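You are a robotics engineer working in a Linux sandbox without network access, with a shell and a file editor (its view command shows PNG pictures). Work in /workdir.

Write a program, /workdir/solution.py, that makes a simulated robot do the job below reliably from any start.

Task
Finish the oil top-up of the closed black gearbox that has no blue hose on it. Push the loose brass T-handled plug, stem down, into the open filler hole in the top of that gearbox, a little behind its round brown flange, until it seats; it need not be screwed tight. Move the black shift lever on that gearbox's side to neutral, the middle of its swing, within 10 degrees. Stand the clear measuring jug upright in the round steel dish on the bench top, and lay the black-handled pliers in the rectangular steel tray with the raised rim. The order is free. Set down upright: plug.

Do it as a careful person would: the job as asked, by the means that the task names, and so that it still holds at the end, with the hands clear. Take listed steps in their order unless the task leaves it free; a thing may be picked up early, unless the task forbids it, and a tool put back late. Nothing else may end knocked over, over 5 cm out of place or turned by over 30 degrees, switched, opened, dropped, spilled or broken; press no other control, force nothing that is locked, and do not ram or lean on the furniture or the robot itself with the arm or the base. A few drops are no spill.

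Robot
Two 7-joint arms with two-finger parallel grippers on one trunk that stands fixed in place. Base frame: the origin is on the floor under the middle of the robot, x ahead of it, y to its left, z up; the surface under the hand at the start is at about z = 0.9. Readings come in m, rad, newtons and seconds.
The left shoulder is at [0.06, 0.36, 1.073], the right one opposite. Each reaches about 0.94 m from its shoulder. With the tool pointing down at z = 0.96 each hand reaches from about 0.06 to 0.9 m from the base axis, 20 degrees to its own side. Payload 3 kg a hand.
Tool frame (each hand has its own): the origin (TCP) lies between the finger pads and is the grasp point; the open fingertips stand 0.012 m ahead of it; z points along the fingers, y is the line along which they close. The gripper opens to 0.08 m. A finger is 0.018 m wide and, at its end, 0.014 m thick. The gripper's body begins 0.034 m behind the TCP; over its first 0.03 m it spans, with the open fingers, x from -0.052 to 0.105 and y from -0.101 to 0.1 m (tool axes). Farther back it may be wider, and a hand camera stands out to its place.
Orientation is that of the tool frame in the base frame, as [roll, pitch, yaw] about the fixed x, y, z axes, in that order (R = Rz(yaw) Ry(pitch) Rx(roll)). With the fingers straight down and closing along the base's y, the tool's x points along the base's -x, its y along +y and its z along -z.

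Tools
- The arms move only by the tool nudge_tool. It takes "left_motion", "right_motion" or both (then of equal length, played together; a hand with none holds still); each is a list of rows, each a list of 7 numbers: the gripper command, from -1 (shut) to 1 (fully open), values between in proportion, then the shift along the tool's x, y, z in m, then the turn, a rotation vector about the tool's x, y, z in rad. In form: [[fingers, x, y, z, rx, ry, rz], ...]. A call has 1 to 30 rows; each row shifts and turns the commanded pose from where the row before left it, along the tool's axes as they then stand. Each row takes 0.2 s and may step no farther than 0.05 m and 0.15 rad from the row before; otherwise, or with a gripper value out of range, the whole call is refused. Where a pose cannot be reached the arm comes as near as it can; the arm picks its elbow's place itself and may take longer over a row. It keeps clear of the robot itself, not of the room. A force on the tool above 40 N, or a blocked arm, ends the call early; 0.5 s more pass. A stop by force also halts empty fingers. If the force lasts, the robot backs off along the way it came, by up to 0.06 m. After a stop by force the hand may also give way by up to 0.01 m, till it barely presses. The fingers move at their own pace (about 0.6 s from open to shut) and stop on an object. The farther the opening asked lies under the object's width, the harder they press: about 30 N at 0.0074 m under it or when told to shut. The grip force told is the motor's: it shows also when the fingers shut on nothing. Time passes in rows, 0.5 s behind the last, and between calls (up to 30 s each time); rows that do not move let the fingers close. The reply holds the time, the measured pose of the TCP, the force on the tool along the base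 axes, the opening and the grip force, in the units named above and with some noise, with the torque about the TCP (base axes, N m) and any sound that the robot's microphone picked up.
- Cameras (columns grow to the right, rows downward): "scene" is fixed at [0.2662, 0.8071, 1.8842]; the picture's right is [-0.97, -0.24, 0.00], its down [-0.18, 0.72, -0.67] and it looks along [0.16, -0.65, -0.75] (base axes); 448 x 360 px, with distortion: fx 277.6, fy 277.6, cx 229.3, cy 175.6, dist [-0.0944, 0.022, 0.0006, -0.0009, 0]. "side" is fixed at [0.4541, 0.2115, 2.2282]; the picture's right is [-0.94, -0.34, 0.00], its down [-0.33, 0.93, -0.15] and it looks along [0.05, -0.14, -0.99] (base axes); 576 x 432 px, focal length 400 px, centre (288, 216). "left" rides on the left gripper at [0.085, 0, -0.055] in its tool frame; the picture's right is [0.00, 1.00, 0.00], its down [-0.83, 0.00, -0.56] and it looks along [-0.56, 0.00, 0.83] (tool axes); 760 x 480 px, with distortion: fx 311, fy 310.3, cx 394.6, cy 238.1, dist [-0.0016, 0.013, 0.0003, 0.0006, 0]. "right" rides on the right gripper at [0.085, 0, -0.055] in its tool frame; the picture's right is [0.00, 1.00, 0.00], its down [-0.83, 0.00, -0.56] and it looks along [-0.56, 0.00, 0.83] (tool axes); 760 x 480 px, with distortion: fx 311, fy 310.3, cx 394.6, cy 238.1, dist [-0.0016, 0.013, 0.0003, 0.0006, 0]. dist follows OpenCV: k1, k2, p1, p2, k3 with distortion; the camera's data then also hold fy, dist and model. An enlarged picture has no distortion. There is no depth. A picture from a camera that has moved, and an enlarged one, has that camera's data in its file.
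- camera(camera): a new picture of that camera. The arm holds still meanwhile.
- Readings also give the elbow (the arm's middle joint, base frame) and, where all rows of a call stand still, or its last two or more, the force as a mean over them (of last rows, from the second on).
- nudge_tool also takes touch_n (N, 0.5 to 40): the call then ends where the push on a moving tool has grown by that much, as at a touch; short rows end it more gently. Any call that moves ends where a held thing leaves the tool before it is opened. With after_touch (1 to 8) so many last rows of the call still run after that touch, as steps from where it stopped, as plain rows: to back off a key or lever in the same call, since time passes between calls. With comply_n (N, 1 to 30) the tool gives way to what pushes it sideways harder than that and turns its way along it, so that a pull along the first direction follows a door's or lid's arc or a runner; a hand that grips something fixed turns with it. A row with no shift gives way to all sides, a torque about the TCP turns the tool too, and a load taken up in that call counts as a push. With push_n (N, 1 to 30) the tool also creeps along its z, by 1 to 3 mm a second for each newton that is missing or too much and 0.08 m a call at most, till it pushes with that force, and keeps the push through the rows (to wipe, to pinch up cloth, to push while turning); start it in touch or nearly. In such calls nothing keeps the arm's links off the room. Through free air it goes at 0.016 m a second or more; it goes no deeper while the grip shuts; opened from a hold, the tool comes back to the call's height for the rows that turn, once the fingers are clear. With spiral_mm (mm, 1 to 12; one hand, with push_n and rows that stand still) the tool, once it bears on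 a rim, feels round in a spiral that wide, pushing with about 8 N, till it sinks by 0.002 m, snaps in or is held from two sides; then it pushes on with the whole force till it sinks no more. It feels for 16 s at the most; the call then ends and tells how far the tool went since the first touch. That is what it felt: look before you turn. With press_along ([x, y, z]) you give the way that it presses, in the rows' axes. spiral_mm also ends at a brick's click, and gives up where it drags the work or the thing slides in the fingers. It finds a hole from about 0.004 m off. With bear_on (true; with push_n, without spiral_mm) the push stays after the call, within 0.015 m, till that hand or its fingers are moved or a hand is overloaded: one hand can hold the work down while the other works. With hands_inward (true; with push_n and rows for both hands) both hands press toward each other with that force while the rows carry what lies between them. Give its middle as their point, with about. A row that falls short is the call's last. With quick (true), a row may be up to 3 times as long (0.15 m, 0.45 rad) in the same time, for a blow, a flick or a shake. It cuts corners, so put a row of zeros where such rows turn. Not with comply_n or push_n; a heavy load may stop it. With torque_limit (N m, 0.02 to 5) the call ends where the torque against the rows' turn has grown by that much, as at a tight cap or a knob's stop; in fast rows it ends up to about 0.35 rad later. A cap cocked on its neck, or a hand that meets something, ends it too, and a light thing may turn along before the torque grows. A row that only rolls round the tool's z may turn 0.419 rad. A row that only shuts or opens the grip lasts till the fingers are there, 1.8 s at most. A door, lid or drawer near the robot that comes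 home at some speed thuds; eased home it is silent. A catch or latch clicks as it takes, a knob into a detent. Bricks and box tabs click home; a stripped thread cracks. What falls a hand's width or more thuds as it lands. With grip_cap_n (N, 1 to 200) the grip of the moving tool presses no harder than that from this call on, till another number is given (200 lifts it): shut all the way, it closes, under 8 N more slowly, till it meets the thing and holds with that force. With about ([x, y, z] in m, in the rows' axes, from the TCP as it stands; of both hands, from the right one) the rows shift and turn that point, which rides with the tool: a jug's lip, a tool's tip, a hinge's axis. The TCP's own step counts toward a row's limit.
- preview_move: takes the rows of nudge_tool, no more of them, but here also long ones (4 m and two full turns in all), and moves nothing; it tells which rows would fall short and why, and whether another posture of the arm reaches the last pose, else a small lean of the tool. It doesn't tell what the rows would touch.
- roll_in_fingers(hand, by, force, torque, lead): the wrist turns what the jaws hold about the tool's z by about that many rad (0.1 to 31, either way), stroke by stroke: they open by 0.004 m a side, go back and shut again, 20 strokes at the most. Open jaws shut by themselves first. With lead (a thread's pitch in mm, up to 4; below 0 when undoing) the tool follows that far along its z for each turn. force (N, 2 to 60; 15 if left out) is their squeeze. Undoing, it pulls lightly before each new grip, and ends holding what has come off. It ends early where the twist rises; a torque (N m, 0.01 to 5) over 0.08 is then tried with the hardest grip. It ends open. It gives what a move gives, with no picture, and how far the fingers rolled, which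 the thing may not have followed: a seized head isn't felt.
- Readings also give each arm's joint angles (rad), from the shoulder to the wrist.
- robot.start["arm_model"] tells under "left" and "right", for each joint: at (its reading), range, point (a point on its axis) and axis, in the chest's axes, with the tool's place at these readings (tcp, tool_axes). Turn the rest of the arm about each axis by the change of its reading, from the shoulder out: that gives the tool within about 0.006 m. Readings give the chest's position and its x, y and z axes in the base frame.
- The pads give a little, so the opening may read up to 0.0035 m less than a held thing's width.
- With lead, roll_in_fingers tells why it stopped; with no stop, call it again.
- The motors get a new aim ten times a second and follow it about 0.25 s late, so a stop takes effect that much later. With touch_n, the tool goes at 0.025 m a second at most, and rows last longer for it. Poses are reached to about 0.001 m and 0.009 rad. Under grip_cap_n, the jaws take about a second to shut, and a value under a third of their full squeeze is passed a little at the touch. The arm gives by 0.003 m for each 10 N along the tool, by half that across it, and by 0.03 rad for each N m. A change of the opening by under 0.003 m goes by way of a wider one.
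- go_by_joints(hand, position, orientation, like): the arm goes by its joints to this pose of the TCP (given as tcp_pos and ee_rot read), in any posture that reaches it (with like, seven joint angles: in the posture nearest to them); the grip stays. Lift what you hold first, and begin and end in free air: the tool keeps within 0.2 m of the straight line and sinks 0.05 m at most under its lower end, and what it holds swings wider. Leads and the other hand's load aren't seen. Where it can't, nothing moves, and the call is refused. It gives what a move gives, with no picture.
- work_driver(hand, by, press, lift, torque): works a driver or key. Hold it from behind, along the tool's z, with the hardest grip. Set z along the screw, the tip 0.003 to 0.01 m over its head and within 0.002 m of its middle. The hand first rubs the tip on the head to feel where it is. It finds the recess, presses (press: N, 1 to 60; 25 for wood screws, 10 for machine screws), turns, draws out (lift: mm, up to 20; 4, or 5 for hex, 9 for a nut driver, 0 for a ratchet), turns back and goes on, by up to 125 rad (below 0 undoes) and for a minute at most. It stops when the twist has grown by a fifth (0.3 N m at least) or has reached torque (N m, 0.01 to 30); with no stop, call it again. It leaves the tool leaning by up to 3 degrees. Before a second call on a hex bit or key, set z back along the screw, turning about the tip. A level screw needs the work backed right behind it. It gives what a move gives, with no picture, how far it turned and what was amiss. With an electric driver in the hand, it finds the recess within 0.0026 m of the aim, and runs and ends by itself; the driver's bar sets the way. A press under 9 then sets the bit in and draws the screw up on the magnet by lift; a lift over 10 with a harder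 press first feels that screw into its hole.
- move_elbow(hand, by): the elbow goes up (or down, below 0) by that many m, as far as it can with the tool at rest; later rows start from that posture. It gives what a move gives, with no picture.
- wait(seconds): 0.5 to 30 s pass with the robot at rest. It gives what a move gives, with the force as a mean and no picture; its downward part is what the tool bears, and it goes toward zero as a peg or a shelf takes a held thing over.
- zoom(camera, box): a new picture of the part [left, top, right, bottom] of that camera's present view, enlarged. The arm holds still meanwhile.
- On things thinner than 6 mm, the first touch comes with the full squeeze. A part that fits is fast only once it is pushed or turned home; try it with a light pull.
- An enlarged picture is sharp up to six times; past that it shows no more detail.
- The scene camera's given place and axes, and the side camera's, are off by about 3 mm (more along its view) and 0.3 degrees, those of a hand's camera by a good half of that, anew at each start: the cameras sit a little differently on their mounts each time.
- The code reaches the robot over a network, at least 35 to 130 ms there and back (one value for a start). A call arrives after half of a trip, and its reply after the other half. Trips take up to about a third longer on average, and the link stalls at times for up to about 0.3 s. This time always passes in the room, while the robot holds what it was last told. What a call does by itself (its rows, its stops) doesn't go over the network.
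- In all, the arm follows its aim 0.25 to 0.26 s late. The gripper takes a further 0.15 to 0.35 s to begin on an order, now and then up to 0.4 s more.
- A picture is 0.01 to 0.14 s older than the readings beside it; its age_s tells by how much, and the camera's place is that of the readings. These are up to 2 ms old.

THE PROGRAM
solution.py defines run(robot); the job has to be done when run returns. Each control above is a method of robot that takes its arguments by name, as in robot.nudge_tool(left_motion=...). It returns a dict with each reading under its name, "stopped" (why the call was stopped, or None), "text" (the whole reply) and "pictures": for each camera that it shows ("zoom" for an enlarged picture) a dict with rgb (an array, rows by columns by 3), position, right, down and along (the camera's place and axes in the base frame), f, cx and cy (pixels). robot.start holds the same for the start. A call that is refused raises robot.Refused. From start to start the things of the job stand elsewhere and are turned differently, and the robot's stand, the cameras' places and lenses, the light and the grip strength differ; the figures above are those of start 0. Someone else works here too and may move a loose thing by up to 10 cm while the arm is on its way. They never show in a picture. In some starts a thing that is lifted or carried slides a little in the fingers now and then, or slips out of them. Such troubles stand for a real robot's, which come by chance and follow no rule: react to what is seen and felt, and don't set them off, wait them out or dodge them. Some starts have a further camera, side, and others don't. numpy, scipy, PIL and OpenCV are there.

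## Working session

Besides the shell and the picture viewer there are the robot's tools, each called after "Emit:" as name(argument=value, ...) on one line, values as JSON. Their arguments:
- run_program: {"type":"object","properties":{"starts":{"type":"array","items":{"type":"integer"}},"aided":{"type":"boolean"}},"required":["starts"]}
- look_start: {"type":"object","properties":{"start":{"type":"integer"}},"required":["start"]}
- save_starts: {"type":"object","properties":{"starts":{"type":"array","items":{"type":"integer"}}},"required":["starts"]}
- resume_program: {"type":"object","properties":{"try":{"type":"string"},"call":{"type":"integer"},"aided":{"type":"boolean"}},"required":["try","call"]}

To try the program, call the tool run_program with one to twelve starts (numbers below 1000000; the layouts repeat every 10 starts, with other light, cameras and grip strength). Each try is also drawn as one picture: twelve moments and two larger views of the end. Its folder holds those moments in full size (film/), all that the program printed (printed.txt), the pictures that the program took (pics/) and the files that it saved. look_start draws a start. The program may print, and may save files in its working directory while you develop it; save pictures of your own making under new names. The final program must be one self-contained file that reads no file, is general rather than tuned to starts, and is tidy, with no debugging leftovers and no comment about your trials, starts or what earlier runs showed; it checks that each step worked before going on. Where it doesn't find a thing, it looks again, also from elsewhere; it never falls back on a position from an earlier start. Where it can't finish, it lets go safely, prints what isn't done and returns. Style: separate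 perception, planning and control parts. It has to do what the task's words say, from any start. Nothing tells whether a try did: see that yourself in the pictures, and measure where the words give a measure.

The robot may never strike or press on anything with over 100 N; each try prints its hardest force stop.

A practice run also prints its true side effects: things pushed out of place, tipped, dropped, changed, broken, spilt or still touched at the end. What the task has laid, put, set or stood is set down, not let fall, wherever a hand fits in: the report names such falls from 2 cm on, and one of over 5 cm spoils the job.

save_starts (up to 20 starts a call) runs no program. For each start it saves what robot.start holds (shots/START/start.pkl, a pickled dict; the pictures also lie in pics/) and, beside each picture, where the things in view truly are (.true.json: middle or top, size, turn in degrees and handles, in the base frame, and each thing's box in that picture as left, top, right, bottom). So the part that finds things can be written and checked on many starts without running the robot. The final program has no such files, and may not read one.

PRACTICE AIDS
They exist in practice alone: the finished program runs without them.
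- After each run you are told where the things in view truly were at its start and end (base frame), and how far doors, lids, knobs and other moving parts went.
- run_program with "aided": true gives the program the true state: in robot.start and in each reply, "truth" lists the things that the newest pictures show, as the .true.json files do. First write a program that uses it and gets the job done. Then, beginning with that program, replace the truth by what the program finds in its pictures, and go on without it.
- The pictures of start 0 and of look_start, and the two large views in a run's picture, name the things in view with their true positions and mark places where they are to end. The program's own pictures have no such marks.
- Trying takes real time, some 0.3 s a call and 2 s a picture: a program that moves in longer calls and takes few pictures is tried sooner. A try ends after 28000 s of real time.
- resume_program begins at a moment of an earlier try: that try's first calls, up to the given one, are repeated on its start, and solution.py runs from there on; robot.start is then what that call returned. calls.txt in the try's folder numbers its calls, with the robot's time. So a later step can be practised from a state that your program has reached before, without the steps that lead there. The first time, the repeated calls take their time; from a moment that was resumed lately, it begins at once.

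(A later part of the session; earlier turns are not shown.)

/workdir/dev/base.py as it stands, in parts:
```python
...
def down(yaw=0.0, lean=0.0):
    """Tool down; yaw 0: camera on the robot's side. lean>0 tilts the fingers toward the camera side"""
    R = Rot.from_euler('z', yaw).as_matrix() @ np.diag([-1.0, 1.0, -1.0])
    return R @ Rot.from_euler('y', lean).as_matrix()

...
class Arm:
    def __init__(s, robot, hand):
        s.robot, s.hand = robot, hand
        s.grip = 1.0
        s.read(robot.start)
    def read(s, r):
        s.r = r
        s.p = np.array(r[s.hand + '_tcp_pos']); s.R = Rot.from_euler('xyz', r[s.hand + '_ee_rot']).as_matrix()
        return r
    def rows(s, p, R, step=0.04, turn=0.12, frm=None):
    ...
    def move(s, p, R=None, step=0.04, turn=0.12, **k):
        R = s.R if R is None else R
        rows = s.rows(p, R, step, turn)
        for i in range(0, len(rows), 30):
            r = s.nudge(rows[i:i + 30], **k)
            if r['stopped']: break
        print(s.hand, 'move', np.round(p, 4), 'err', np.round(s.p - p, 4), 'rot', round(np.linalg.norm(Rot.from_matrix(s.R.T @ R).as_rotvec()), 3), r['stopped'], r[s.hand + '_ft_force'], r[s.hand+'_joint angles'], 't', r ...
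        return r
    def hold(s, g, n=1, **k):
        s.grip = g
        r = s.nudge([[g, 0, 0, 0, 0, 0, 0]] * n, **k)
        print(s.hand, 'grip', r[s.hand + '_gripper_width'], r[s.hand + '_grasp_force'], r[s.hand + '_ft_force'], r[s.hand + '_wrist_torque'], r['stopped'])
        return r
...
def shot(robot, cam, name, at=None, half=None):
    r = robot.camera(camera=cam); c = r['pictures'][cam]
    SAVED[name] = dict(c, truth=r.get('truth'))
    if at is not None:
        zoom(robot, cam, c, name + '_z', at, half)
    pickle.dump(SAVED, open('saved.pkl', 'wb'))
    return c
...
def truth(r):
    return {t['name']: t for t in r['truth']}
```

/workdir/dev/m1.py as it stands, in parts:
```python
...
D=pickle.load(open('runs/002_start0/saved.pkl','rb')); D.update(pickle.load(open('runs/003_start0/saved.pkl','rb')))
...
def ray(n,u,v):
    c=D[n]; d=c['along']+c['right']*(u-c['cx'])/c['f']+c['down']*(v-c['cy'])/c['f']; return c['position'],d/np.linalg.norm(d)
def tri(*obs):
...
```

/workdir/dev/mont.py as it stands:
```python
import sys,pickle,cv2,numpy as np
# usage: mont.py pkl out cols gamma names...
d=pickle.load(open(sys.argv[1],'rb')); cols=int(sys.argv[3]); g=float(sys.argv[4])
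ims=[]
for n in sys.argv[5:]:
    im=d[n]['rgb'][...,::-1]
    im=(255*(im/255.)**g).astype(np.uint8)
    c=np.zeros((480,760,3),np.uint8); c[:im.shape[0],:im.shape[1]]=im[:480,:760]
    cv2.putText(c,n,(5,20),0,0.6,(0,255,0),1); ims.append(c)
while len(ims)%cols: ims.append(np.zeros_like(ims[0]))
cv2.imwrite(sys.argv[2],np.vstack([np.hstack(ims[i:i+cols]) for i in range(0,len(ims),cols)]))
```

```bash
cd /workdir; grep -v '^zoom' runs/004_start0/printed.txt | sed -E 's/\[[^]]*\] t / t /; s/the commanded pose.*tool got//' | cut -c1-200 | head -64; python3 dev/mont.py runs/004_start0/saved.pkl v/a.png 2 0.7 lev_in_z plug_in_z plug_over_z plug_seat_z plug_end_z pl_pre; python3 -c "
import cv2;a=cv2.imread('v/a.png');cv2.imwrite('v/a.png',cv2.resize(a,None,fx=.75,fy=.75,interpolation=cv2.INTER_AREA))"
```

```text
left move [0.36 0.35 1.35] err [-0.0016 -0.001  -0.0009] rot 0.004 None [0.5, 0.7, 0.8]  t 1.6
right move [ 0.611 -0.076  1.265] err [-0.0005 -0.0008 -0.0002] rot 0.003 None [0.0, 0.0, 0.3]  t 5.0
right move [ 0.611 -0.076  1.195] err [0.001  0.0024 0.0014] rot 0.003 None [-0.1, 1.0, -0.5]  t 8.4
    []
right grip 0.0506 1.2 [3.5, 0.9, 0.1] [0.04, -0.02, -0.01] None
    []
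   TRUE {'name': 'bolted shift lever', 'centre': [0.615, -0.068, 1.171], 'now': 31.7}
right grip 0.0423 6.8 [13.1, 3.2, 1.2] [0.0, -0.11, 0.07] None
    []
   TRUE {'name': 'bolted shift lever', 'centre': [0.614, -0.068, 1.171], 'now': 29.5}
right grip 0.0306 1.2 [2.3, -0.6, 1.4] [-0.01, -0.02, 0.0] None
    []
   TRUE {'name': 'bolted shift lever', 'centre': [0.613, -0.068, 1.172], 'now': 11.5}
right grip 0.0234 0.0 [-0.4, 0.0, 0.7] [0.04, 0.03, 0.03] None
    ['heard: click']
   TRUE {'name': 'bolted shift lever', 'centre': [0.611, -0.068, 1.172], 'now': 0.1}
right grip 0.0179 13.5 [-2.3, 0.2, -0.2] [0.02, -0.01, 0.03] None
    []
   TRUE {'name': 'bolted shift lever', 'centre': [0.611, -0.068, 1.172], 'now': 0.1}
right grip 0.0498 0.0 [-0.2, 0.7, -0.5] [0.0, 0.03, 0.03] None
    []
right move [ 0.611 -0.076  1.265] err [-0.001  -0.0001  0.0004] rot 0.007 None [0.3, 0.5, 0.5]  t 19.8
   TRUE {'name': 'bolted shift lever', 'centre': [0.611, -0.068, 1.172], 'now': 0.1}
right move [ 0.42 -0.3   1.3 ] err [ 0.002  -0.0022 -0.0006] rot 0.005 None [0.5, -0.2, 0.3]  t 23.3
left move [0.44  0.18  1.081] err [0.0011 0.0022 0.0005] rot 0.004 None [-1.0, -0.8, 1.2]  t 26.7
left move [0.44  0.15  0.971] err [0.0009 0.0012 0.0034] rot 0.004 None [0.7, -0.2, 0.7]  t 27.8
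left move [0.44  0.15  0.931] err [ 0.0004 -0.0009 -0.0025] rot 0.0 None [-0.2, -0.4, -0.8]  t 30.2
left grip 0.0077 29.8 [0.0, 0.6, -0.3] [-0.04, 0.0, 0.02] None
    []
left move [0.44  0.15  0.961] err [ 0.0007 -0.0005 -0.001 ] rot 0.0 None [0.9, 0.1, -0.3]  t 32.9
   TRUE {'name': 'oil filler plug', 'centre': [0.441, 0.151, 0.95], 'yaw': -90.0, 'tilt': 0, 'foot_top_z': [0.932, 0.969]}
left move [0.42 0.17 1.28] err [-0.0005 -0.0004  0.0011] rot 0.006 None [0.2, -0.5, -1.7]  t 35.6
left move [0.617 0.047 1.265] err [-0.0008 -0.0027  0.0012] rot 0.003 None [0.7, 0.2, 0.7]  t 37.4
left move [0.617 0.047 1.237] err [0.0002 0.0014 0.    ] rot 0.002 None [-0.1, 0.6, -0.4]  t 38.5
   TRUE {'name': 'oil filler plug', 'centre': [0.617, 0.049, 1.227], 'yaw': -90.0, 'tilt': 0, 'foot_top_z': [1.208, 1.245]}
left move [0.617 0.047 1.21 ] err [0.0003 0.0014 0.0121] rot 0.001 stopped in row 7 (left hand): the force on the tool changed by as much as was asked;  [-1.1, -0.5, 0.8]  t 40.9
    ["stopped in row 7 (left hand): the force on the tool changed by as much as was asked; "]
   TRUE {'name': 'oil filler plug', 'centre': [0.617, 0.05, 1.212], 'yaw': -90.0, 'tilt': 0, 'foot_top_z': [1.194, 1.231]}
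left grip 0.0077 30.1 [0.9, -0.1, 18.8] [0.11, 0.05, 0.01] None
    []
[0.617  0.0485 1.2221]
   TRUE {'name': 'oil filler plug', 'centre': [0.617, 0.05, 1.212], 'yaw': -90.0, 'tilt': 1, 'foot_top_z': [1.193, 1.231]}
left move [0.617  0.0485 1.2261] err [ 0.0005  0.0001 -0.004 ] rot 0.006 stopped in row 2 (left hand): the force on the tool changed by as much as was asked;  [-0.2, 0.0, 0.8]  t 44.0
    ["stopped in row 2 (left hand): the force on the tool changed by as much as was asked; "]
   TRUE {'name': 'oil filler plug', 'centre': [0.617, 0.05, 1.212], 'yaw': -90.0, 'tilt': 1, 'foot_top_z': [1.193, 1.231]}
left move [0.617 0.047 1.21 ] err [0.0004 0.0013 0.0121] rot 0.003 stopped in row 5 (left hand): the force on the tool changed by as much as was asked;  [0.5, 0.4, 0.7]  t 45.8
    ["stopped in row 5 (left hand): the force on the tool changed by as much as was asked; "]
   TRUE {'name': 'oil filler plug', 'centre': [0.617, 0.049, 1.212], 'yaw': -90.0, 'tilt': 1, 'foot_top_z': [1.193, 1.231]}
left grip 0.0402 0.0 [0.1, 0.2, 0.1] [0.0, 0.0, 0.02] None
left move [0.617 0.047 1.295] err [-0.0008 -0.0008  0.0013] rot 0.003 None [0.0, -0.1, 0.4]  t 48.0
   TRUE {'name': 'oil filler plug', 'centre': [0.617, 0.046, 1.208], 'yaw': -92.0, 'tilt': 0, 'foot_top_z': [1.189, 1.226]}
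left move [0.5   0.351 1.28 ] err [-0.001   0.      0.0029] rot 0.003 None [-0.5, -0.3, 0.5]  t 50.8
left move [0.566 0.351 0.954] err [ 0.0027  0.0026 -0.0039] rot 0.004 None [0.6, -0.1, -0.1]  t 53.4
left move [0.566 0.351 0.914] err [0.0005 0.     0.0084] rot 0.0 stopped in row 1 (left hand): the force on the tool changed by as much as was asked;  [-0.3, 0.6, -0.2]  t 55.5
    ["stopped in row 1 (left hand): the force on the tool changed by as much as was asked; "]
left grip 0.0 22.2 [0.4, 0.8, 0.4] [0.0, 0.01, 0.0] None
    []
left move [0.566 0.351 0.974] err [-0.0011  0.      0.0001] rot 0.002 None [-0.3, 0.3, 1.0]  t 59.1
   TRUE {'name': 'circlip pliers', 'centre': [0.572, 0.369, 0.905], 'yaw': -90.0, 'tilt': 0, 'foot_top_z': [0.898, 0.912]}
left grip 0.0 22.2 [0.2, 0.4, 0.1] [0.0, -0.02, 0.02] None
    []
left move [0.4013 0.398  0.97  ] err [ 0.0019  0.0012 -0.0005] rot 0.007 None [0.2, -0.5, 0.5]  t 63.1
left move [0.4013 0.398  0.93  ] err [-0.0014 -0.      0.0016] rot 0.002 None [0.7, 0.4, 0.0]  t 64.0
   TRUE {'name': 'circlip pliers', 'centre': [0.572, 0.369, 0.905], 'yaw': -90.0, 'tilt': 0, 'foot_top_z': [0.898, 0.912]}
```

View /workdir/v/a.png

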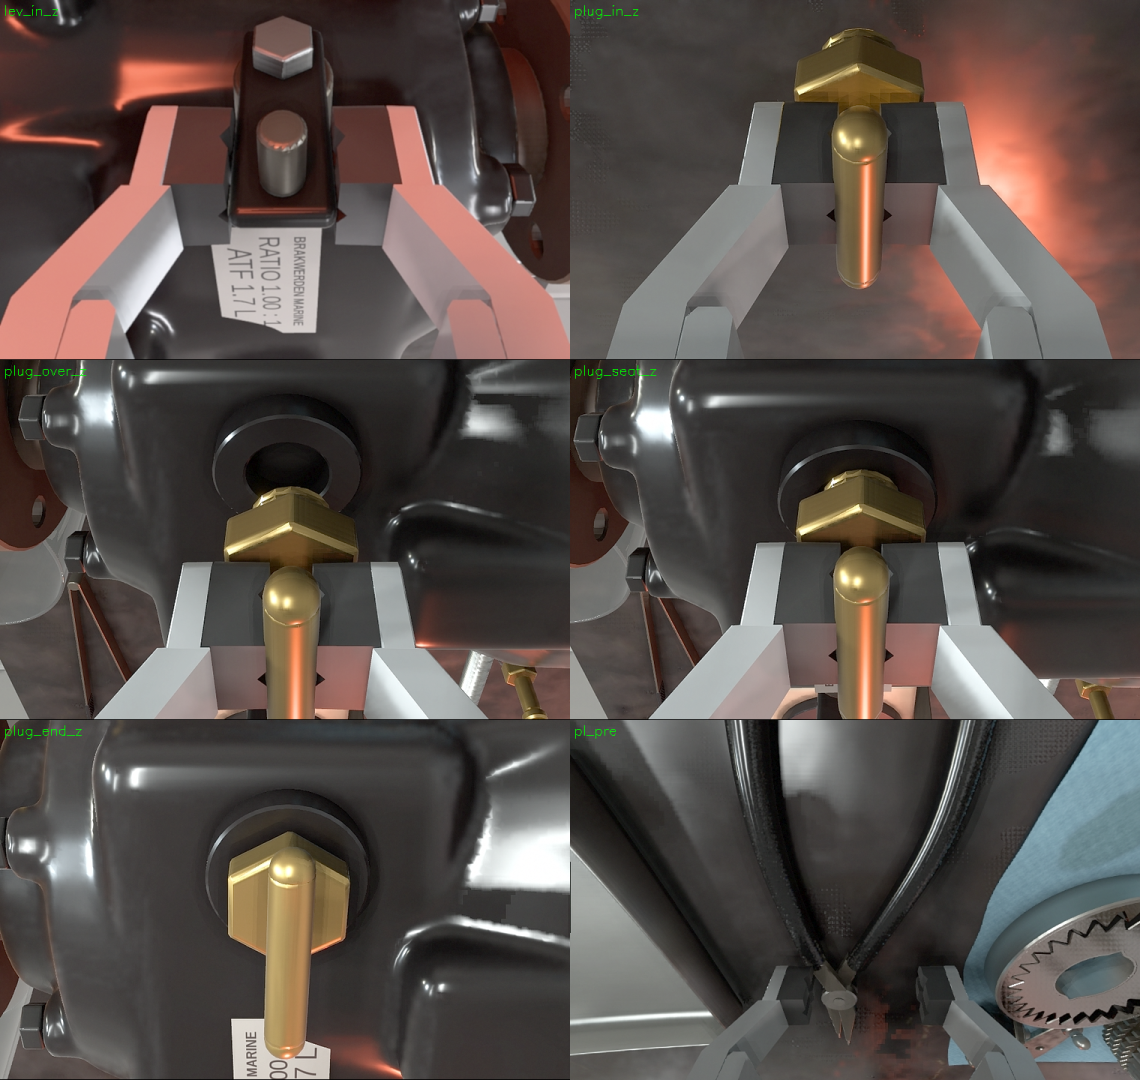

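```bash
cd /workdir; cat > dev/m2.py <<'E'
import sys; sys.path.insert(0,'dev')
from m1 import *
import cv2
c=D['pliers0_z']
# ortho view
xs=np.arange(0.53,0.62,0.00016); ys=np.arange(0.27,0.47,0.00016)
X,Y=np.meshgrid(xs,ys,indexing='ij'); P=np.stack([X,Y,0*X+0.907],-1)-c['position']
z=P@c['along']; u=c['cx']+c['f']*(P@c['right'])/z; v=c['cy']+c['f']*(P@c['down'])/z
im=cv2.remap(np.ascontiguousarray(c['rgb'][...,::-1]),u.astype('f4'),v.astype('f4'),cv2.INTER_CUBIC)
im=(255*(im/255)**.7).astype('u1')
for x in np.arange(0.53,0.62,0.01):
    r=int((x-xs[0])/0.00016); cv2.line(im,(0,r),(2000,r),(0,120,0),1); cv2.putText(im,'%.2f'%x,(0,r+12),0,.45,(0,255,0))
for y in np.arange(0.27,0.47,0.01):
    r=int((y-ys[0])/0.00016); cv2.line(im,(r,0),(r,2000),(0,120,0),1); cv2.putText(im,'%.2f'%y,(r,550),0,.45,(0,255,0))
cv2.imwrite('v/a.png',im)
E
python3 dev/m2.py
python3 - <<'E'
s=open('/workdir/dev/base.py').read()
s=s.replace("""        s.read(robot.start)
""","""        s.read(robot.start); s.cp, s.cR = s.p.copy(), s.R.copy()
""")
s=s.replace("rows = s.rows(p, R, step, turn)","rows = s.rows(p, R, step, turn, (s.cp, s.cR))")
s=s.replace("""        print(s.hand, 'move'""","""        s.cp, s.cR = (s.p.copy(), s.R.copy()) if r['stopped'] else (np.array(p), R)
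        print(s.hand, 'move'""")
s=s.replace("R = s.R if R is None else R","R = s.cR if R is None else R")
open('/workdir/dev/base.py','w').write(s)
E
cat > dev/e4.py <<'E'
def G(w): return float(np.clip(w / 0.04 - 1, -1, 1))
def show(robot, cam, *names):
    T = truth(robot.camera(camera=cam))
    for n in names:
        print('   TRUE', {k: v for k, v in T.get(n, {}).items() if k in ('name', 'centre', 'yaw', 'tilt', 'now', 'foot_top_z')})
def snd(r): print('   ', [l for l in r['text'].split('\n') if not l.startswith(('left_', 'right_', 'chest', 't:', 'left j', 'right j'))])
def settle(robot, A, n=2):
    for i in range(n):
        A.read(robot.wait(seconds=0.5)); print('   settle', np.round(A.p - A.cp, 4), np.round(Rot.from_matrix(A.R @ A.cR.T).as_rotvec(), 4))
def run(robot):
    T = truth(robot.start)
    L, Rr = Arm(robot, 'left'), Arm(robot, 'right')
    piv = np.array(T['bolted shift lever']['pivot']); hole = piv + [0.006, 0.101, 0.028]
    plug = np.array(T['oil filler plug']['centre'])
    Rr.move([0.36, -0.35, 1.35])
    L.grip = G(0.04)
    p = np.array([plug[0], plug[1], 0.927])
    L.move(p + [0, 0.03, 0.15], down(-np.pi / 2)); settle(robot, L); L.move(p + [0, 0, 0.04]); settle(robot, L); L.move(p, touch_n=4); settle(robot, L)
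    snd(L.hold(-1)); L.move(p + [0, 0, 0.03], step=0.01); show(robot, 'left', 'oil filler plug')
    L.move([p[0] - 0.02, p[1] + 0.02, 1.28]); h = hole + [0, 0, 0.027]
    L.move(h + [0, 0, 0.04]); settle(robot, L); L.move(h + [0, 0, 0.012], step=0.01); settle(robot, L)
    for d in (0.0005, 0.001, 0.0015, 0.002, 0.003):
        L.move(h + [0, d, 0.012]); settle(robot, L, 1)
    snd(L.move(h + [0, 0.003, -0.015], step=0.003, touch_n=4)); show(robot, 'left', 'oil filler plug')
    r = L.hold(-1, 2, push_n=15, spiral_mm=5); snd(r); print(L.p, r['t']); show(robot, 'left', 'oil filler plug')
    shot(robot, 'left', 'plug_seat', hole + [0, 0, 0.01], 0.035)
    r = L.hold(-1, 6, push_n=28); snd(r); print(L.p, r['t']); show(robot, 'left', 'oil filler plug')
    L.cp, L.cR = L.p.copy(), L.R.copy()
    snd(L.move(L.p + [0, 0, 0.003], step=0.001)); show(robot, 'left', 'oil filler plug')
    snd(L.move(L.p + [0, 0, -0.015], step=0.003, touch_n=15)); show(robot, 'left', 'oil filler plug')
    L.hold(G(0.04)); L.move(h + [0, 0, 0.07]); shot(robot, 'left', 'plug_end', hole + [0, 0, 0.01], 0.035); show(robot, 'left', 'oil filler plug')
    # pliers
    pl = np.array(T['circlip pliers']['centre']); tr = np.array(T['drying tray']['top']); ty = np.radians(T['drying tray']['yaw'])
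    p = np.array([pl[0] - 0.0135, pl[1] - 0.012, 0.9145])
    L.grip = G(0.05)
    L.move([0.5, p[1], 1.28], down(-np.pi/2)); L.move(p + [0, 0, 0.04]); show(robot, 'left', 'circlip pliers'); snd(L.move(p, touch_n=4)); shot(robot, 'left', 'pl_pre')
    snd(L.hold(-1)); L.move(p + [0, 0, 0.06], step=0.01); shot(robot, 'left', 'pl_in'); show(robot, 'left', 'circlip pliers'); snd(L.hold(-1, 4))
    yaw = (ty % np.pi) - np.pi
    q = np.array([tr[0], tr[1], 0.93]) - 0.018 * down(yaw)[:, 0]
    L.move(q + [0, 0, 0.04], down(yaw), step=0.02); L.move(q); show(robot, 'left', 'circlip pliers'); snd(L.move(q - [0, 0, 0.03], step=0.004, touch_n=3))
    L.hold(G(0.05)); L.move(q + [0, 0, 0.15]); show(robot, 'left', 'circlip pliers')
    # jug
    Rr.move([0.4, -0.25, 1.25])
    for it in range(3):
        T.update(truth(robot.camera(camera='right'))); print(T['measuring jug'])
        jy = np.radians(T['measuring jug']['yaw']); ax = np.array(T['measuring jug']['centre']) - 0.0145 * np.array([np.cos(jy), np.sin(jy), 0])
        best = min(((abs(((jy + s * np.pi / 2) + np.pi / 2 + np.pi) % (2 * np.pi) - np.pi), s) for s in (1, -1)))
        th = jy + best[1] * np.pi / 2; rad = np.array([np.cos(th), np.sin(th), 0]); yaw = (th + np.pi / 2 + np.pi) % (2 * np.pi) - np.pi
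        R = Rot.from_rotvec(np.cross([0, 0, 1], rad) * 0.08).as_matrix() @ down(yaw)
        p = np.array([ax[0], ax[1], 1.030]) + rad * 0.0572
        Rr.grip = G(0.05)
        Rr.move(p + [0, 0, (0.15, 0.08, 0.04)[it]], R)
    show(robot, 'right', 'measuring jug'); shot(robot, 'right', 'jug_pre')
    snd(Rr.move(p, touch_n=3)); snd(Rr.hold(-1)); show(robot, 'right', 'measuring jug')
    Rr.move(p + [0, 0, 0.07], step=0.01); snd(Rr.hold(-1, 4)); shot(robot, 'right', 'jug_in'); show(robot, 'right', 'measuring jug')
    d = np.array(T['parts dish']['top']); q = np.array([d[0], d[1], 1.044]) + rad * 0.0572
    Rr.move(q + [0, 0, 0.055], step=0.02); shot(robot, 'right', 'jug_over'); show(robot, 'right', 'measuring jug')
    snd(Rr.move(q + [0, 0, -0.02], step=0.004, touch_n=3)); show(robot, 'right', 'measuring jug')
    Rr.hold(G(0.04)); Rr.move(q + [0, 0, 0.08], step=0.02); shot(robot, 'right', 'jug_end'); show(robot, 'right', 'measuring jug')
E
cat dev/base.py dev/e4.py > solution.py
```

```text
{'position': array([0.4782, 0.0473, 1.3939]), 'right': array([-0.0002,  1.    ,  0.0017]), 'down': array([ 0.8272, -0.0008,  0.5619]), 'along': array([ 0.5619,  0.0015, -0.8272]), 'f': 1188.5, 'cx': 382.4, 'cy': 241.9, 'age_s': 0.025, 'box': [331, 175, 457, 300]}
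{'position': array([0.4775, 0.0469, 1.3946]), 'right': array([0.0001, 1.    , 0.0009]), 'down': array([ 0.8269, -0.0005,  0.5623]), 'along': array([ 0.5623,  0.0007, -0.8269]), 'f': 311.0, 'cx': 394.6, 'cy': 238.1, 'fy': 310.3, 'dist': array([-0.0016,  0.013 ,  0.0003,  0.0006,  0.    ]), 'model': 'radial', 'age_s': 0.045}
```

View /workdir/v/a.png

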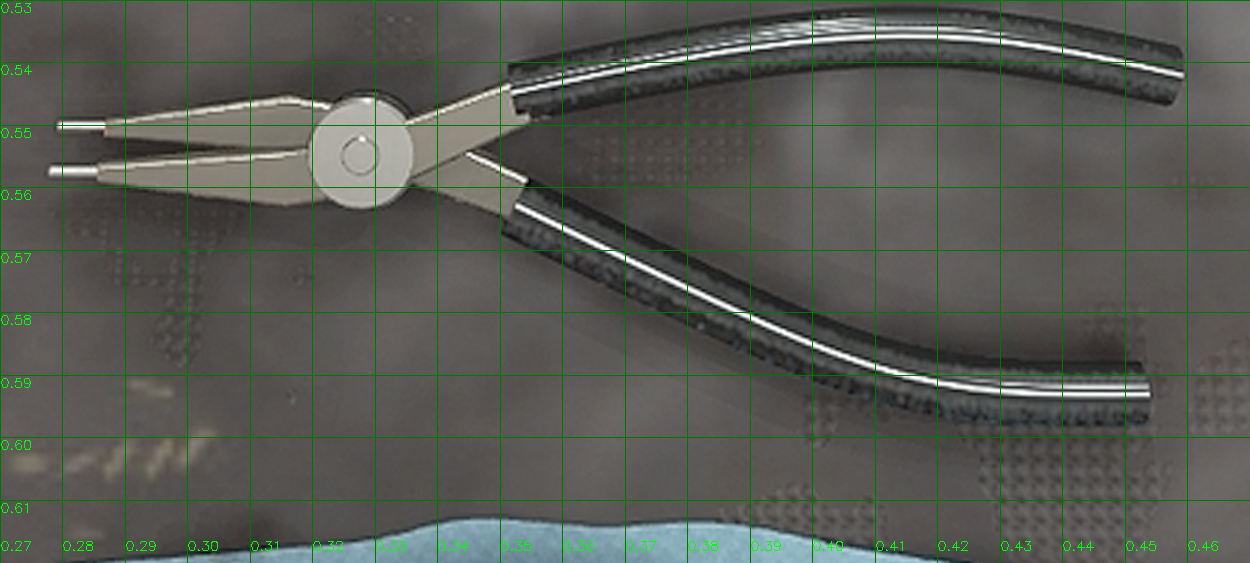

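Emit:
run_program(starts=[0], aided=true)

```text
start 0: the program ran to its end; ended at 94 s after 89 calls; force stops 1, the hardest at 40 N; side effects: drying tray was pushed out of place; picture: runs/005_start0/film.png
truly, at the start (base frame, m): oil filler plug middle [0.44, 0.15, 0.918], turned -90.0 degrees; bolted gearbox middle [0.686, 0.03, 1.065], turned 90.0 degrees; bolted shift lever middle [0.615, -0.068, 1.171], turned to 31.9 degrees (shut -32.0, open 32.0); measuring jug middle [0.402, -0.18, 0.972], turned -129.0 degrees; parts dish top [0.611, -0.368, 0.914], turned -177.0 degrees; circlip pliers middle [0.572, 0.369, 0.905], turned -90.0 degrees; drying tray top [0.4, 0.416, 0.901], turned 94.0 degrees; inner mounting bolt middle [0.7, -0.157, 1.148], turned to 0.0 degrees (shut 0.0, open 14283.0); bolted output coupling middle [0.52, 0.01, 1.112], turned to 0.0 degrees (shut 0.0, open 360.0); bolt shank middle [0.7, -0.12, 1.148], slid to 0.0 (shut 0.0, open 0.063); bolt shank middle [0.7, 0.206, 1.149], slid to 0.0 (shut 0.0, open 0.042); outer mounting bolt middle [0.7, 0.233, 1.149], turned to 0.0 degrees (shut 0.0, open 9474.0)
truly, at the end (base frame, m): oil filler plug middle [0.617, 0.046, 1.208], turned -90.0 degrees; bolted gearbox middle [0.686, 0.03, 1.065], turned 90.0 degrees; bolted shift lever middle [0.615, -0.068, 1.171], turned to 32.0 degrees (shut -32.0, open 32.0); measuring jug middle [0.602, -0.381, 0.986], turned -128.0 degrees; parts dish top [0.611, -0.368, 0.914], turned -177.0 degrees; circlip pliers middle [0.422, 0.416, 0.917], turned -86.0 degrees; drying tray top [0.307, 0.419, 0.901], turned 108.0 degrees; pliers handle middle [0.393, 0.433, 0.925], turned to 0.0 degrees (shut 0.0, open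 14.0); drying tray middle [0.307, 0.419, 0.909], turned 108.0 degrees; steel parts dish middle [0.611, -0.368, 0.921], turned -177.0 degrees; bolt shank middle [0.7, -0.12, 1.148], slid to 0.0 (shut 0.0, open 0.063); neutral switch middle [0.639, 0.303, 0.91], turned -135.0 degrees; pump drive gear middle [0.661, 0.354, 0.907], turned -96.0 degrees; pump ring gear middle [0.666, 0.354, 0.907], turned -95.0 degrees; breather middle [0.642, 0.283, 0.907], turned 37.0 degrees; washer middle [0.64, 0.262, 0.901], turned -90.0 degrees
truly, parts that move: bolted shift lever turns from -32 (shut) to 32 (open) degrees: 31.9 at the start, 31.9 to 32 on the way, 32 at the end; inner mounting bolt turns from 0 (shut) to 14283 (open) degrees: 0 at the start, 0 to 0 on the way, 0 at the end; bolted output coupling turns from 0 (shut) to 360 (open) degrees: 0 at the start, 0 to 0 on the way, 0 at the end; bolt shank slides from 0 (shut) to 63 (open) mm: 0 at the start, 0 to 0 on the way, 0 at the end; bolt shank slides from 0 (shut) to 42 (open) mm: 0 at the start, 0 to 0 on the way, 0 at the end; outer mounting bolt turns from 0 (shut) to 9474 (open) degrees: 0 at the start, 0 to 0 on the way, 0 at the end; pliers handle turns from 0 (shut) to 14 (open) degrees: -0 at the start, -0 to 14 on the way, 0 at the end; bolted input shaft turns from 0 (shut) to 360 (open) degrees: 0 at the start, 0 to 0 on the way, 0 at the end
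e': [0.173, 0.12, 0.145], 'yaw': -129.0, 'tilt': 0, 'foot_top_z': [0.9, 1.045], 'handles': [[0.351, -0.242, 0.98]]}
right move [ 0.4556 -0.2047  1.07  ] err [-0.0009 -0.002  -0.0015] rot 0.003 None [0.3, -0.1, -0.7] [0.356, -0.347, -0.01, 2.438, 0.072, 1.094, -0.578] t 76.2
   TRUE {'name': 'measuring jug', 'centre': [0.402, -0.18, 0.972], 'yaw': -129.0, 'tilt': 0, 'foot_top_z': [0.9, 1.045]}
right move [ 0.4556 -0.2047  1.03  ] err [-0.0009 -0.0015 -0.0014] rot 0.003 None [-0.2, 0.3, -0.6] [0.358, -0.298, -0.009, 2.501, 0.079, 0.983, -0.585] t 78.6
    ['stops so far: 1, the hardest at 40 N']
right grip 0.0048 30.0 [0.0, 0.6, 0.9] [-0.07, -0.06, -0.02] None
    ['stops so far: 1, the hardest at 40 N']
   TRUE {'name': 'measuring jug', 'centre': [0.402, -0.182, 0.973], 'yaw': -128.0, 'tilt': 0, 'foot_top_z': [0.9, 1.045]}
right move [ 0.4556 -0.2047  1.1   ] err [-0.0014 -0.0005  0.0003] rot 0.004 None [-0.3, 0.4, -1.2] [0.354, -0.375, -0.005, 2.381, 0.068, 1.178, -0.567] t 82.1
right grip 0.0047 30.0 [0.3, 0.0, -2.8] [-0.08, -0.08, -0.01] None
    ['stops so far: 1, the hardest at 40 N']
   TRUE {'name': 'measuring jug', 'centre': [0.401, -0.181, 1.044], 'yaw': -128.0, 'tilt': 0, 'foot_top_z': [0.971, 1.117]}
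right move [ 0.6555 -0.404   1.099 ] err [ 0.     -0.0022  0.0002] rot 0.004 None [-0.6, 1.8, -2.0] [0.141, 0.175, -0.25, 1.765, 0.087, 1.274, -1.023] t 87.2
   TRUE {'name': 'measuring jug', 'centre': [0.602, -0.382, 1.042], 'yaw': -128.0, 'tilt': 0, 'foot_top_z': [0.97, 1.115]}
right move [ 0.6555 -0.404   1.024 ] err [-0.0002 -0.0015  0.0189] rot 0.004 stopped in row 16 (right hand): the force on the tool changed by as much as was asked; the commanded pose now lies on the row's line, as far along as the tool got [0.2, 0.1, 0.0] [0.136, 0.211, -0.241, 1.861, 0.099, 1.141, -1.035] t 91.2
    ['stops so far: 1, the hardest at 40 N', "stopped in row 16 (right hand): the force on the tool changed by as much as was asked; the commanded pose now lies on the row's line, as far along as the tool got"]
   TRUE {'name': 'measuring jug', 'centre': [0.602, -0.381, 0.987], 'yaw': -128.0, 'tilt': 0, 'foot_top_z': [0.914, 1.06]}
right grip 0.0398 0.1 [-1.2, 1.1, 0.1] [0.0, 0.02, 0.0] None
right move [ 0.6555 -0.404   1.124 ] err [-0.0022 -0.0003 -0.0005] rot 0.0 None [0.1, -0.1, -0.3] [0.134, 0.155, -0.237, 1.726, 0.08, 1.33, -1.012] t 94.1
   TRUE {'name': 'measuring jug', 'centre': [0.602, -0.381, 0.986], 'yaw': -128.0, 'tilt': 0, 'foot_top_z': [0.914, 1.059]}
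```

```bash
cd /workdir; grep -v '^zoom' runs/005_start0/printed.txt | sed -E 's/\[[^]]*\] t / t /; s/the commanded pose.*tool got//; s/foot_top_z/z/; s/.name.: //' | grep -v '^ *\[\]' | cut -c1-260 | head -72
```

```text
right move [ 0.36 -0.35  1.35] err [-0.0016 -0.0015 -0.0012] rot 0.003 None [0.3, -0.4, -0.4]  t 1.6
left move [0.44  0.18  1.077] err [-0.0008 -0.0006 -0.0016] rot 0.006 None [0.4, 0.2, -0.3]  t 5.0
   settle [-0.0003 -0.0006 -0.0014] [-0.003   0.0004  0.0002]
   settle [-0.0003 -0.0006 -0.0014] [-0.003   0.0004  0.0002]
left move [0.44  0.15  0.967] err [ 0.      0.0018 -0.001 ] rot 0.003 None [-0.2, 0.6, -0.6]  t 8.3
   settle [ 0.0004  0.0016 -0.0007] [-0.003   0.0004  0.0022]
   settle [ 0.0004  0.0016 -0.0007] [-0.003   0.0004  0.0022]
left move [0.44  0.15  0.927] err [-0.0002  0.0015 -0.0001] rot 0.004 None [-0.9, -0.9, 0.3]  t 12.6
   settle [-0.0002  0.0015  0.    ] [-0.003   0.0004  0.0022]
   settle [-0.0002  0.0015  0.    ] [-0.003   0.0004  0.0022]
left grip 0.0225 30.2 [-0.5, -0.4, 0.5] [0.03, -0.02, -0.01] None
left move [0.44  0.15  0.957] err [-0.0001  0.0012 -0.0007] rot 0.004 None [-1.5, 0.1, -0.5]  t 17.3
   TRUE {'oil filler plug', 'centre': [0.44, 0.149, 0.948], 'yaw': -90.0, 'tilt': 0, 'z': [0.93, 0.967]}
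left move [0.42 0.17 1.28] err [ 0.0019  0.0009 -0.0003] rot 0.003 None [0.6, 0.4, -0.1]  t 19.8
left move [0.617 0.047 1.261] err [ 0.0007 -0.0007 -0.0001] rot 0.004 None [-0.1, -0.9, -1.4]  t 22.4
   settle [ 0.0007 -0.0007 -0.0002] [-0.003   0.0004  0.0022]
   settle [ 0.0007 -0.0007 -0.0002] [-0.003   0.0004  0.0022]
left move [0.617 0.047 1.233] err [ 0.0004 -0.0011 -0.0011] rot 0.004 None [-0.1, -0.2, -1.4]  t 26.4
   settle [ 0.0005 -0.0012 -0.001 ] [-0.003   0.0004  0.0022]
   settle [ 0.0005 -0.0012 -0.001 ] [-0.003   0.0004  0.0022]
left move [0.617  0.0475 1.233 ] err [ 0.0005 -0.0017 -0.001 ] rot 0.004 None [-0.4, 0.0, 0.3]  t 29.4
   settle [ 0.0005 -0.0017 -0.001 ] [-0.003   0.0004  0.0022]
left move [0.617 0.048 1.233] err [ 0.0003 -0.0011  0.    ] rot 0.004 None [-0.5, 0.2, -1.4]  t 31.2
   settle [ 0.0003 -0.0012 -0.0001] [-0.003   0.0004  0.0022]
left move [0.617  0.0485 1.233 ] err [ 0.     -0.0009 -0.0004] rot 0.004 None [-0.6, 0.5, -0.9]  t 33.1
   settle [ 0.     -0.001  -0.0006] [-0.003   0.0004  0.0022]
left move [0.617 0.049 1.233] err [-0.0002 -0.0005 -0.0003] rot 0.004 None [0.1, 0.3, -0.8]  t 34.9
   settle [-0.0002 -0.0005 -0.0005] [-0.003   0.0004  0.0022]
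left move [0.617 0.05  1.233] err [-0.0002 -0.0015 -0.0004] rot 0.004 None [-0.2, 0.4, 0.1]  t 36.8
   settle [-0.0002 -0.0015 -0.0004] [-0.003   0.0004  0.0022]
left move [0.617 0.05  1.206] err [-0.0002 -0.001   0.0136] rot 0.004 stopped in row 7 (left hand): the force on the tool changed by as much as was asked;  [0.5, -0.7, 0.1]  t 39.8
    ["stopped in row 7 (left hand): the force on the tool changed by as much as was asked; "]
   TRUE {'oil filler plug', 'centre': [0.617, 0.047, 1.212], 'yaw': -90.0, 'tilt': 3, 'z': [1.192, 1.231]}
left grip 0.0225 30.2 [-1.4, -0.1, -3.8] [-0.03, -0.09, -0.05] stopped in row 2 (left hand): the force on the tool passed its limit at 40 N (the readings are from after the stop); the commanded pose is now the measured one
    ['the left tool went since the first touch: [0.0001, -0.0025, -0.0049]', 'stops so far: 1, the hardest at 40 N', 'stopped in row 2 (left hand): the force on the tool passed its limit at 40 N (the readings are from after the stop); the commanded pose is now
[0.6168 0.0466 1.2148] 43.6
   TRUE {'oil filler plug', 'centre': [0.617, 0.046, 1.208], 'yaw': -90.0, 'tilt': 0, 'z': [1.189, 1.226]}
left grip 0.0225 30.0 [-0.1, 0.2, 26.9] [0.02, 0.03, 0.04] None
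    ['stops so far: 1, the hardest at 40 N']
[0.6168 0.0464 1.2111] 45.6
   TRUE {'oil filler plug', 'centre': [0.617, 0.046, 1.207], 'yaw': -90.0, 'tilt': 0, 'z': [1.189, 1.226]}
left move [0.6168 0.0464 1.2141] err [-0.0002 -0.0001 -0.003 ] rot 0.002 None [-0.7, 1.7, 21.7]  t 46.9
    ['stops so far: 1, the hardest at 40 N']
   TRUE {'oil filler plug', 'centre': [0.617, 0.046, 1.208], 'yaw': -90.0, 'tilt': 0, 'z': [1.189, 1.226]}
left move [0.6166 0.0463 1.1961] err [0.0005 0.     0.015 ] rot 0.002 stopped in row 5 (left hand): the force on the tool changed by as much as was asked;  [-0.9, -0.2, 0.2]  t 48.6
    ['stops so far: 1, the hardest at 40 N', "stopped in row 5 (left hand): the force on the tool changed by as much as was asked; "]
   TRUE {'oil filler plug', 'centre': [0.617, 0.046, 1.208], 'yaw': -90.0, 'tilt': 0, 'z': [1.189, 1.226]}
left grip 0.0403 0.1 [0.8, -0.2, -0.6] [-0.04, -0.02, 0.0] None
left move [0.617 0.047 1.291] err [-0.0017  0.0014 -0.0008] rot 0.002 None [0.3, 0.0, -0.3]  t 50.8
   TRUE {'oil filler plug', 'centre': [0.617, 0.046, 1.208], 'yaw': -90.0, 'tilt': 0, 'z': [1.189, 1.226]}
left move [0.5   0.357 1.28 ] err [-0.0012  0.0005 -0.0024] rot 0.008 None [0.0, 0.7, 0.5]  t 53.5
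left move [0.5585 0.357  0.9545] err [-0.0012 -0.0007  0.0007] rot 0.005 None [-0.1, 0.0, 0.4]  t 55.8
   TRUE {'circlip pliers', 'centre': [0.572, 0.369, 0.905], 'yaw': -90.0, 'tilt': 0, 'z': [0.898, 0.912]}
left move [0.5585 0.357  0.9145] err [0.0008 0.0001 0.0006] rot 0.005 None [0.6, 0.3, -0.4]  t 58.1
    ['stops so far: 1, the hardest at 40 N']
left grip 0.0274 30.3 [-0.5, 0.2, 0.5] [0.0, -0.01, -0.01] None
    ['heard: thud', 'stops so far: 1, the hardest at 40 N']
left move [0.5585 0.357  0.9745] err [ 0.0009  0.     -0.0003] rot 0.006 None [-0.3, 0.1, -1.8]  t 61.8
   TRUE {'circlip pliers', 'centre': [0.571, 0.372, 0.961], 'yaw': -73.0, 'tilt': 39, 'z': [0.896, 1.026]}
left grip 0.0261 30.2 [-0.8, -0.7, -1.4] [-0.02, 0.03, -0.01] None
    ['stops so far: 1, the hardest at 40 N']
left move [0.4013 0.398  0.97  ] err [ 0.0012 -0.0001 -0.0018] rot 0.008 None [1.7, -0.4, -1.2]  t 65.8
left move [0.4013 0.398  0.93  ] err [ 0.0008 -0.0015  0.0007] rot 0.006 None [-2.0, 0.8, 4.2]  t 66.8
   TRUE {'circlip pliers', 'centre': [0.412, 0.417, 0.923], 'yaw': -74.0, 'tilt': 0, 'z': [0.916, 0.93]}
left move [0.4013 0.398  0.9   ] err [ 0.001  -0.0015  0.0307] rot 0.008 stopped in row 2 (left hand): the force on the tool changed by as much as was asked;  [0.1, 0.4, -0.2]  t 67.8
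    ['stops so far: 1, the hardest at 40 N', "stopped in row 2 (left hand): the force on the tool changed by as much as was asked; "]
left grip 0.05 0.1 [0.4, 0.7, -0.3] [0.0, 0.0, -0.01] None
left move [0.4013 0.398  1.08  ] err [-0.0016  0.0027 -0.0028] rot 0.009 None [0.2, 0.0, 0.1]  t 70.3
   TRUE {'circlip pliers', 'centre': [0.422, 0.416, 0.917], 'yaw': -86.0, 'tilt': 17, 'z': [0.896, 0.938]}
right move [ 0.4  -0.25  1.25] err [-0.0006  0.0005  0.0004] rot 0.003 None [0.0, 0.5, -0.1]  t 71.8
{'measuring jug', 'centre': [0.402, -0.18, 0.972], 'size': [0.173, 0.12, 0.145], 'yaw': -129.0, 'tilt': 0, 'z': [0.9, 1.045], 'handles': [[0.351, -0.242, 0.98]]}
right move [ 0.4556 -0.2047  1.18  ] err [-0.0016  0.      0.0005] rot 0.003 None [0.1, -0.2, 0.2]  t 74.1
```

View /workdir/runs/005_start0/film.png

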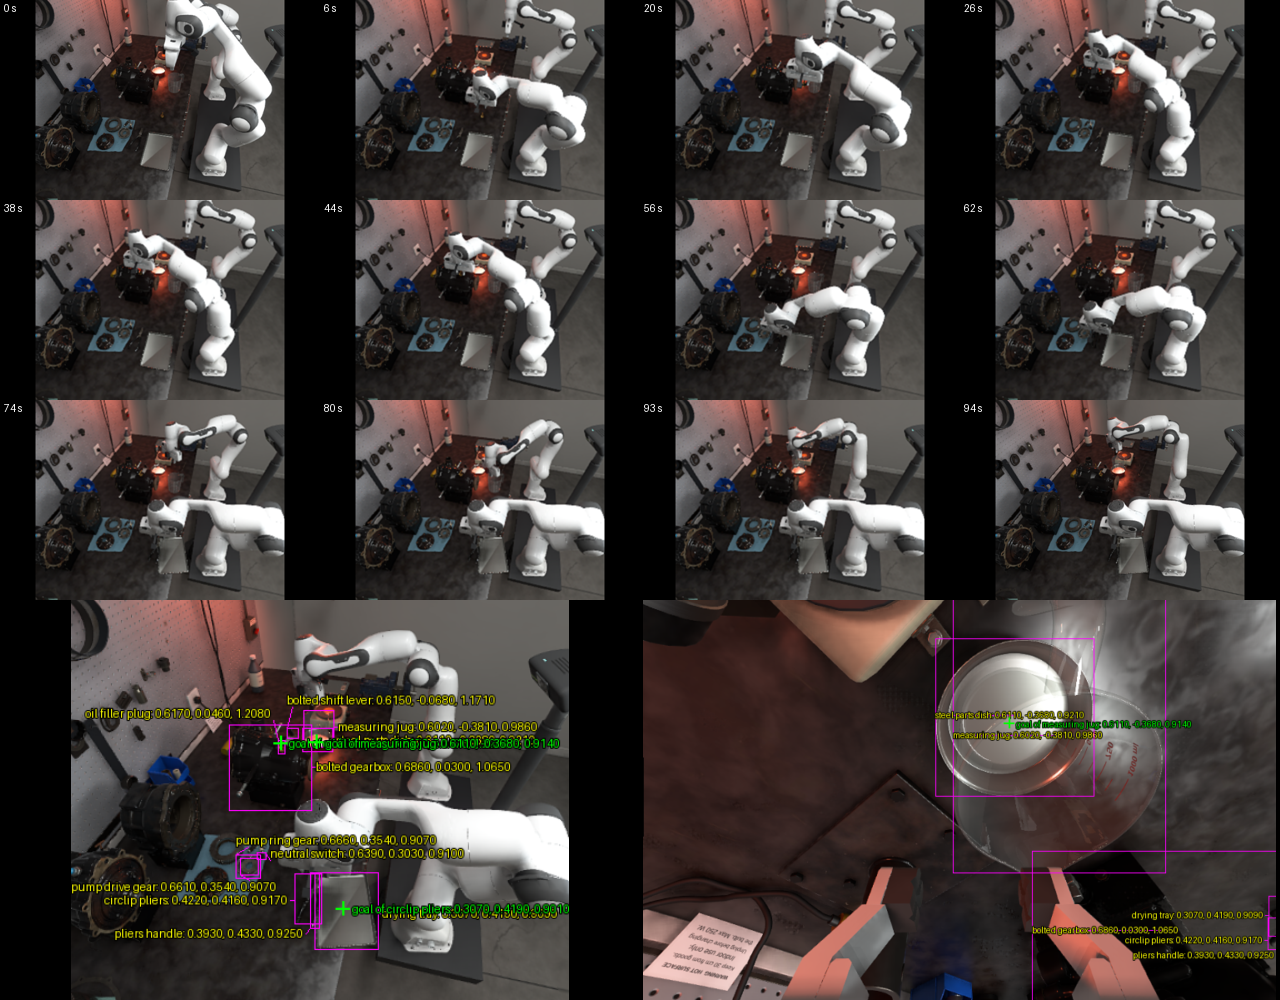

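```bash
cd /workdir; cat > dev/e5.py <<'E'
import io, contextlib
def G(w): return float(np.clip(w / 0.04 - 1, -1, 1))
def tr(robot, cam, n):
    t = truth(robot.camera(camera=cam))[n]
    return {k: v for k, v in t.items() if k in ('centre', 'yaw', 'tilt', 'now', 'foot_top_z')}
def run(robot):
    L = Arm(robot, 'left')
    t = truth(robot.start)['circlip pliers']
    # (y, x) in the start-0 picture, direction of the grip line (deg, + toward +x), opening
    for y, x, ang, w in [(0.388, 0.5795, 25, 0.026), (0.385, 0.5375, -10, 0.026), (0.418, 0.5625, 5, 0.08), (0.380, 0.5575, 5, 0.065), (0.328, 0.5545, 5, 0.04)]:
        with contextlib.redirect_stdout(io.StringIO()):
            yaw = np.radians(t['yaw']); Rz = Rot.from_euler('z', yaw + np.pi / 2).as_matrix()
            p = np.array([*t['centre'][:2], 0.9145]) + Rz @ [x - 0.572, y - 0.369, 0]
            L.grip = G(w); R = down(yaw - np.radians(ang))
            L.move(p + [0, 0, 0.1], R); L.move(p + [0, 0, 0.02]); r0 = robot.wait(seconds=3); r = L.move(p, touch_n=4)
            r1 = L.hold(-1); a = tr(robot, 'left', 'circlip pliers')
            L.move(p + [0, 0, 0.04], step=0.008); r2 = robot.wait(seconds=3); b = tr(robot, 'left', 'circlip pliers')
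            L.move(p + [0, 0, 0.08], step=0.04); L.move(p + [0, 0, 0.04], step=0.04); robot.wait(seconds=10); c = tr(robot, 'left', 'circlip pliers')
            L.move(p + [0, 0, 0.001], step=0.005); L.hold(G(w)); L.move(p + [0, 0, 0.1]); t = tr(robot, 'left', 'circlip pliers')
        print('GRIP', y, x, r['stopped'], r1['left_gripper_width'], r1['left_grasp_force'], 'F', np.subtract(r2['left_ft_force'], r0['left_ft_force']).round(2), 'T', np.subtract(r2['left_wrist_torque'], r0['left_wrist_torque']).round(3))
        for q in (a, b, c, t): print('    ', q)
E
cat dev/base.py dev/e5.py > solution.py
```

```text
(no output)
```

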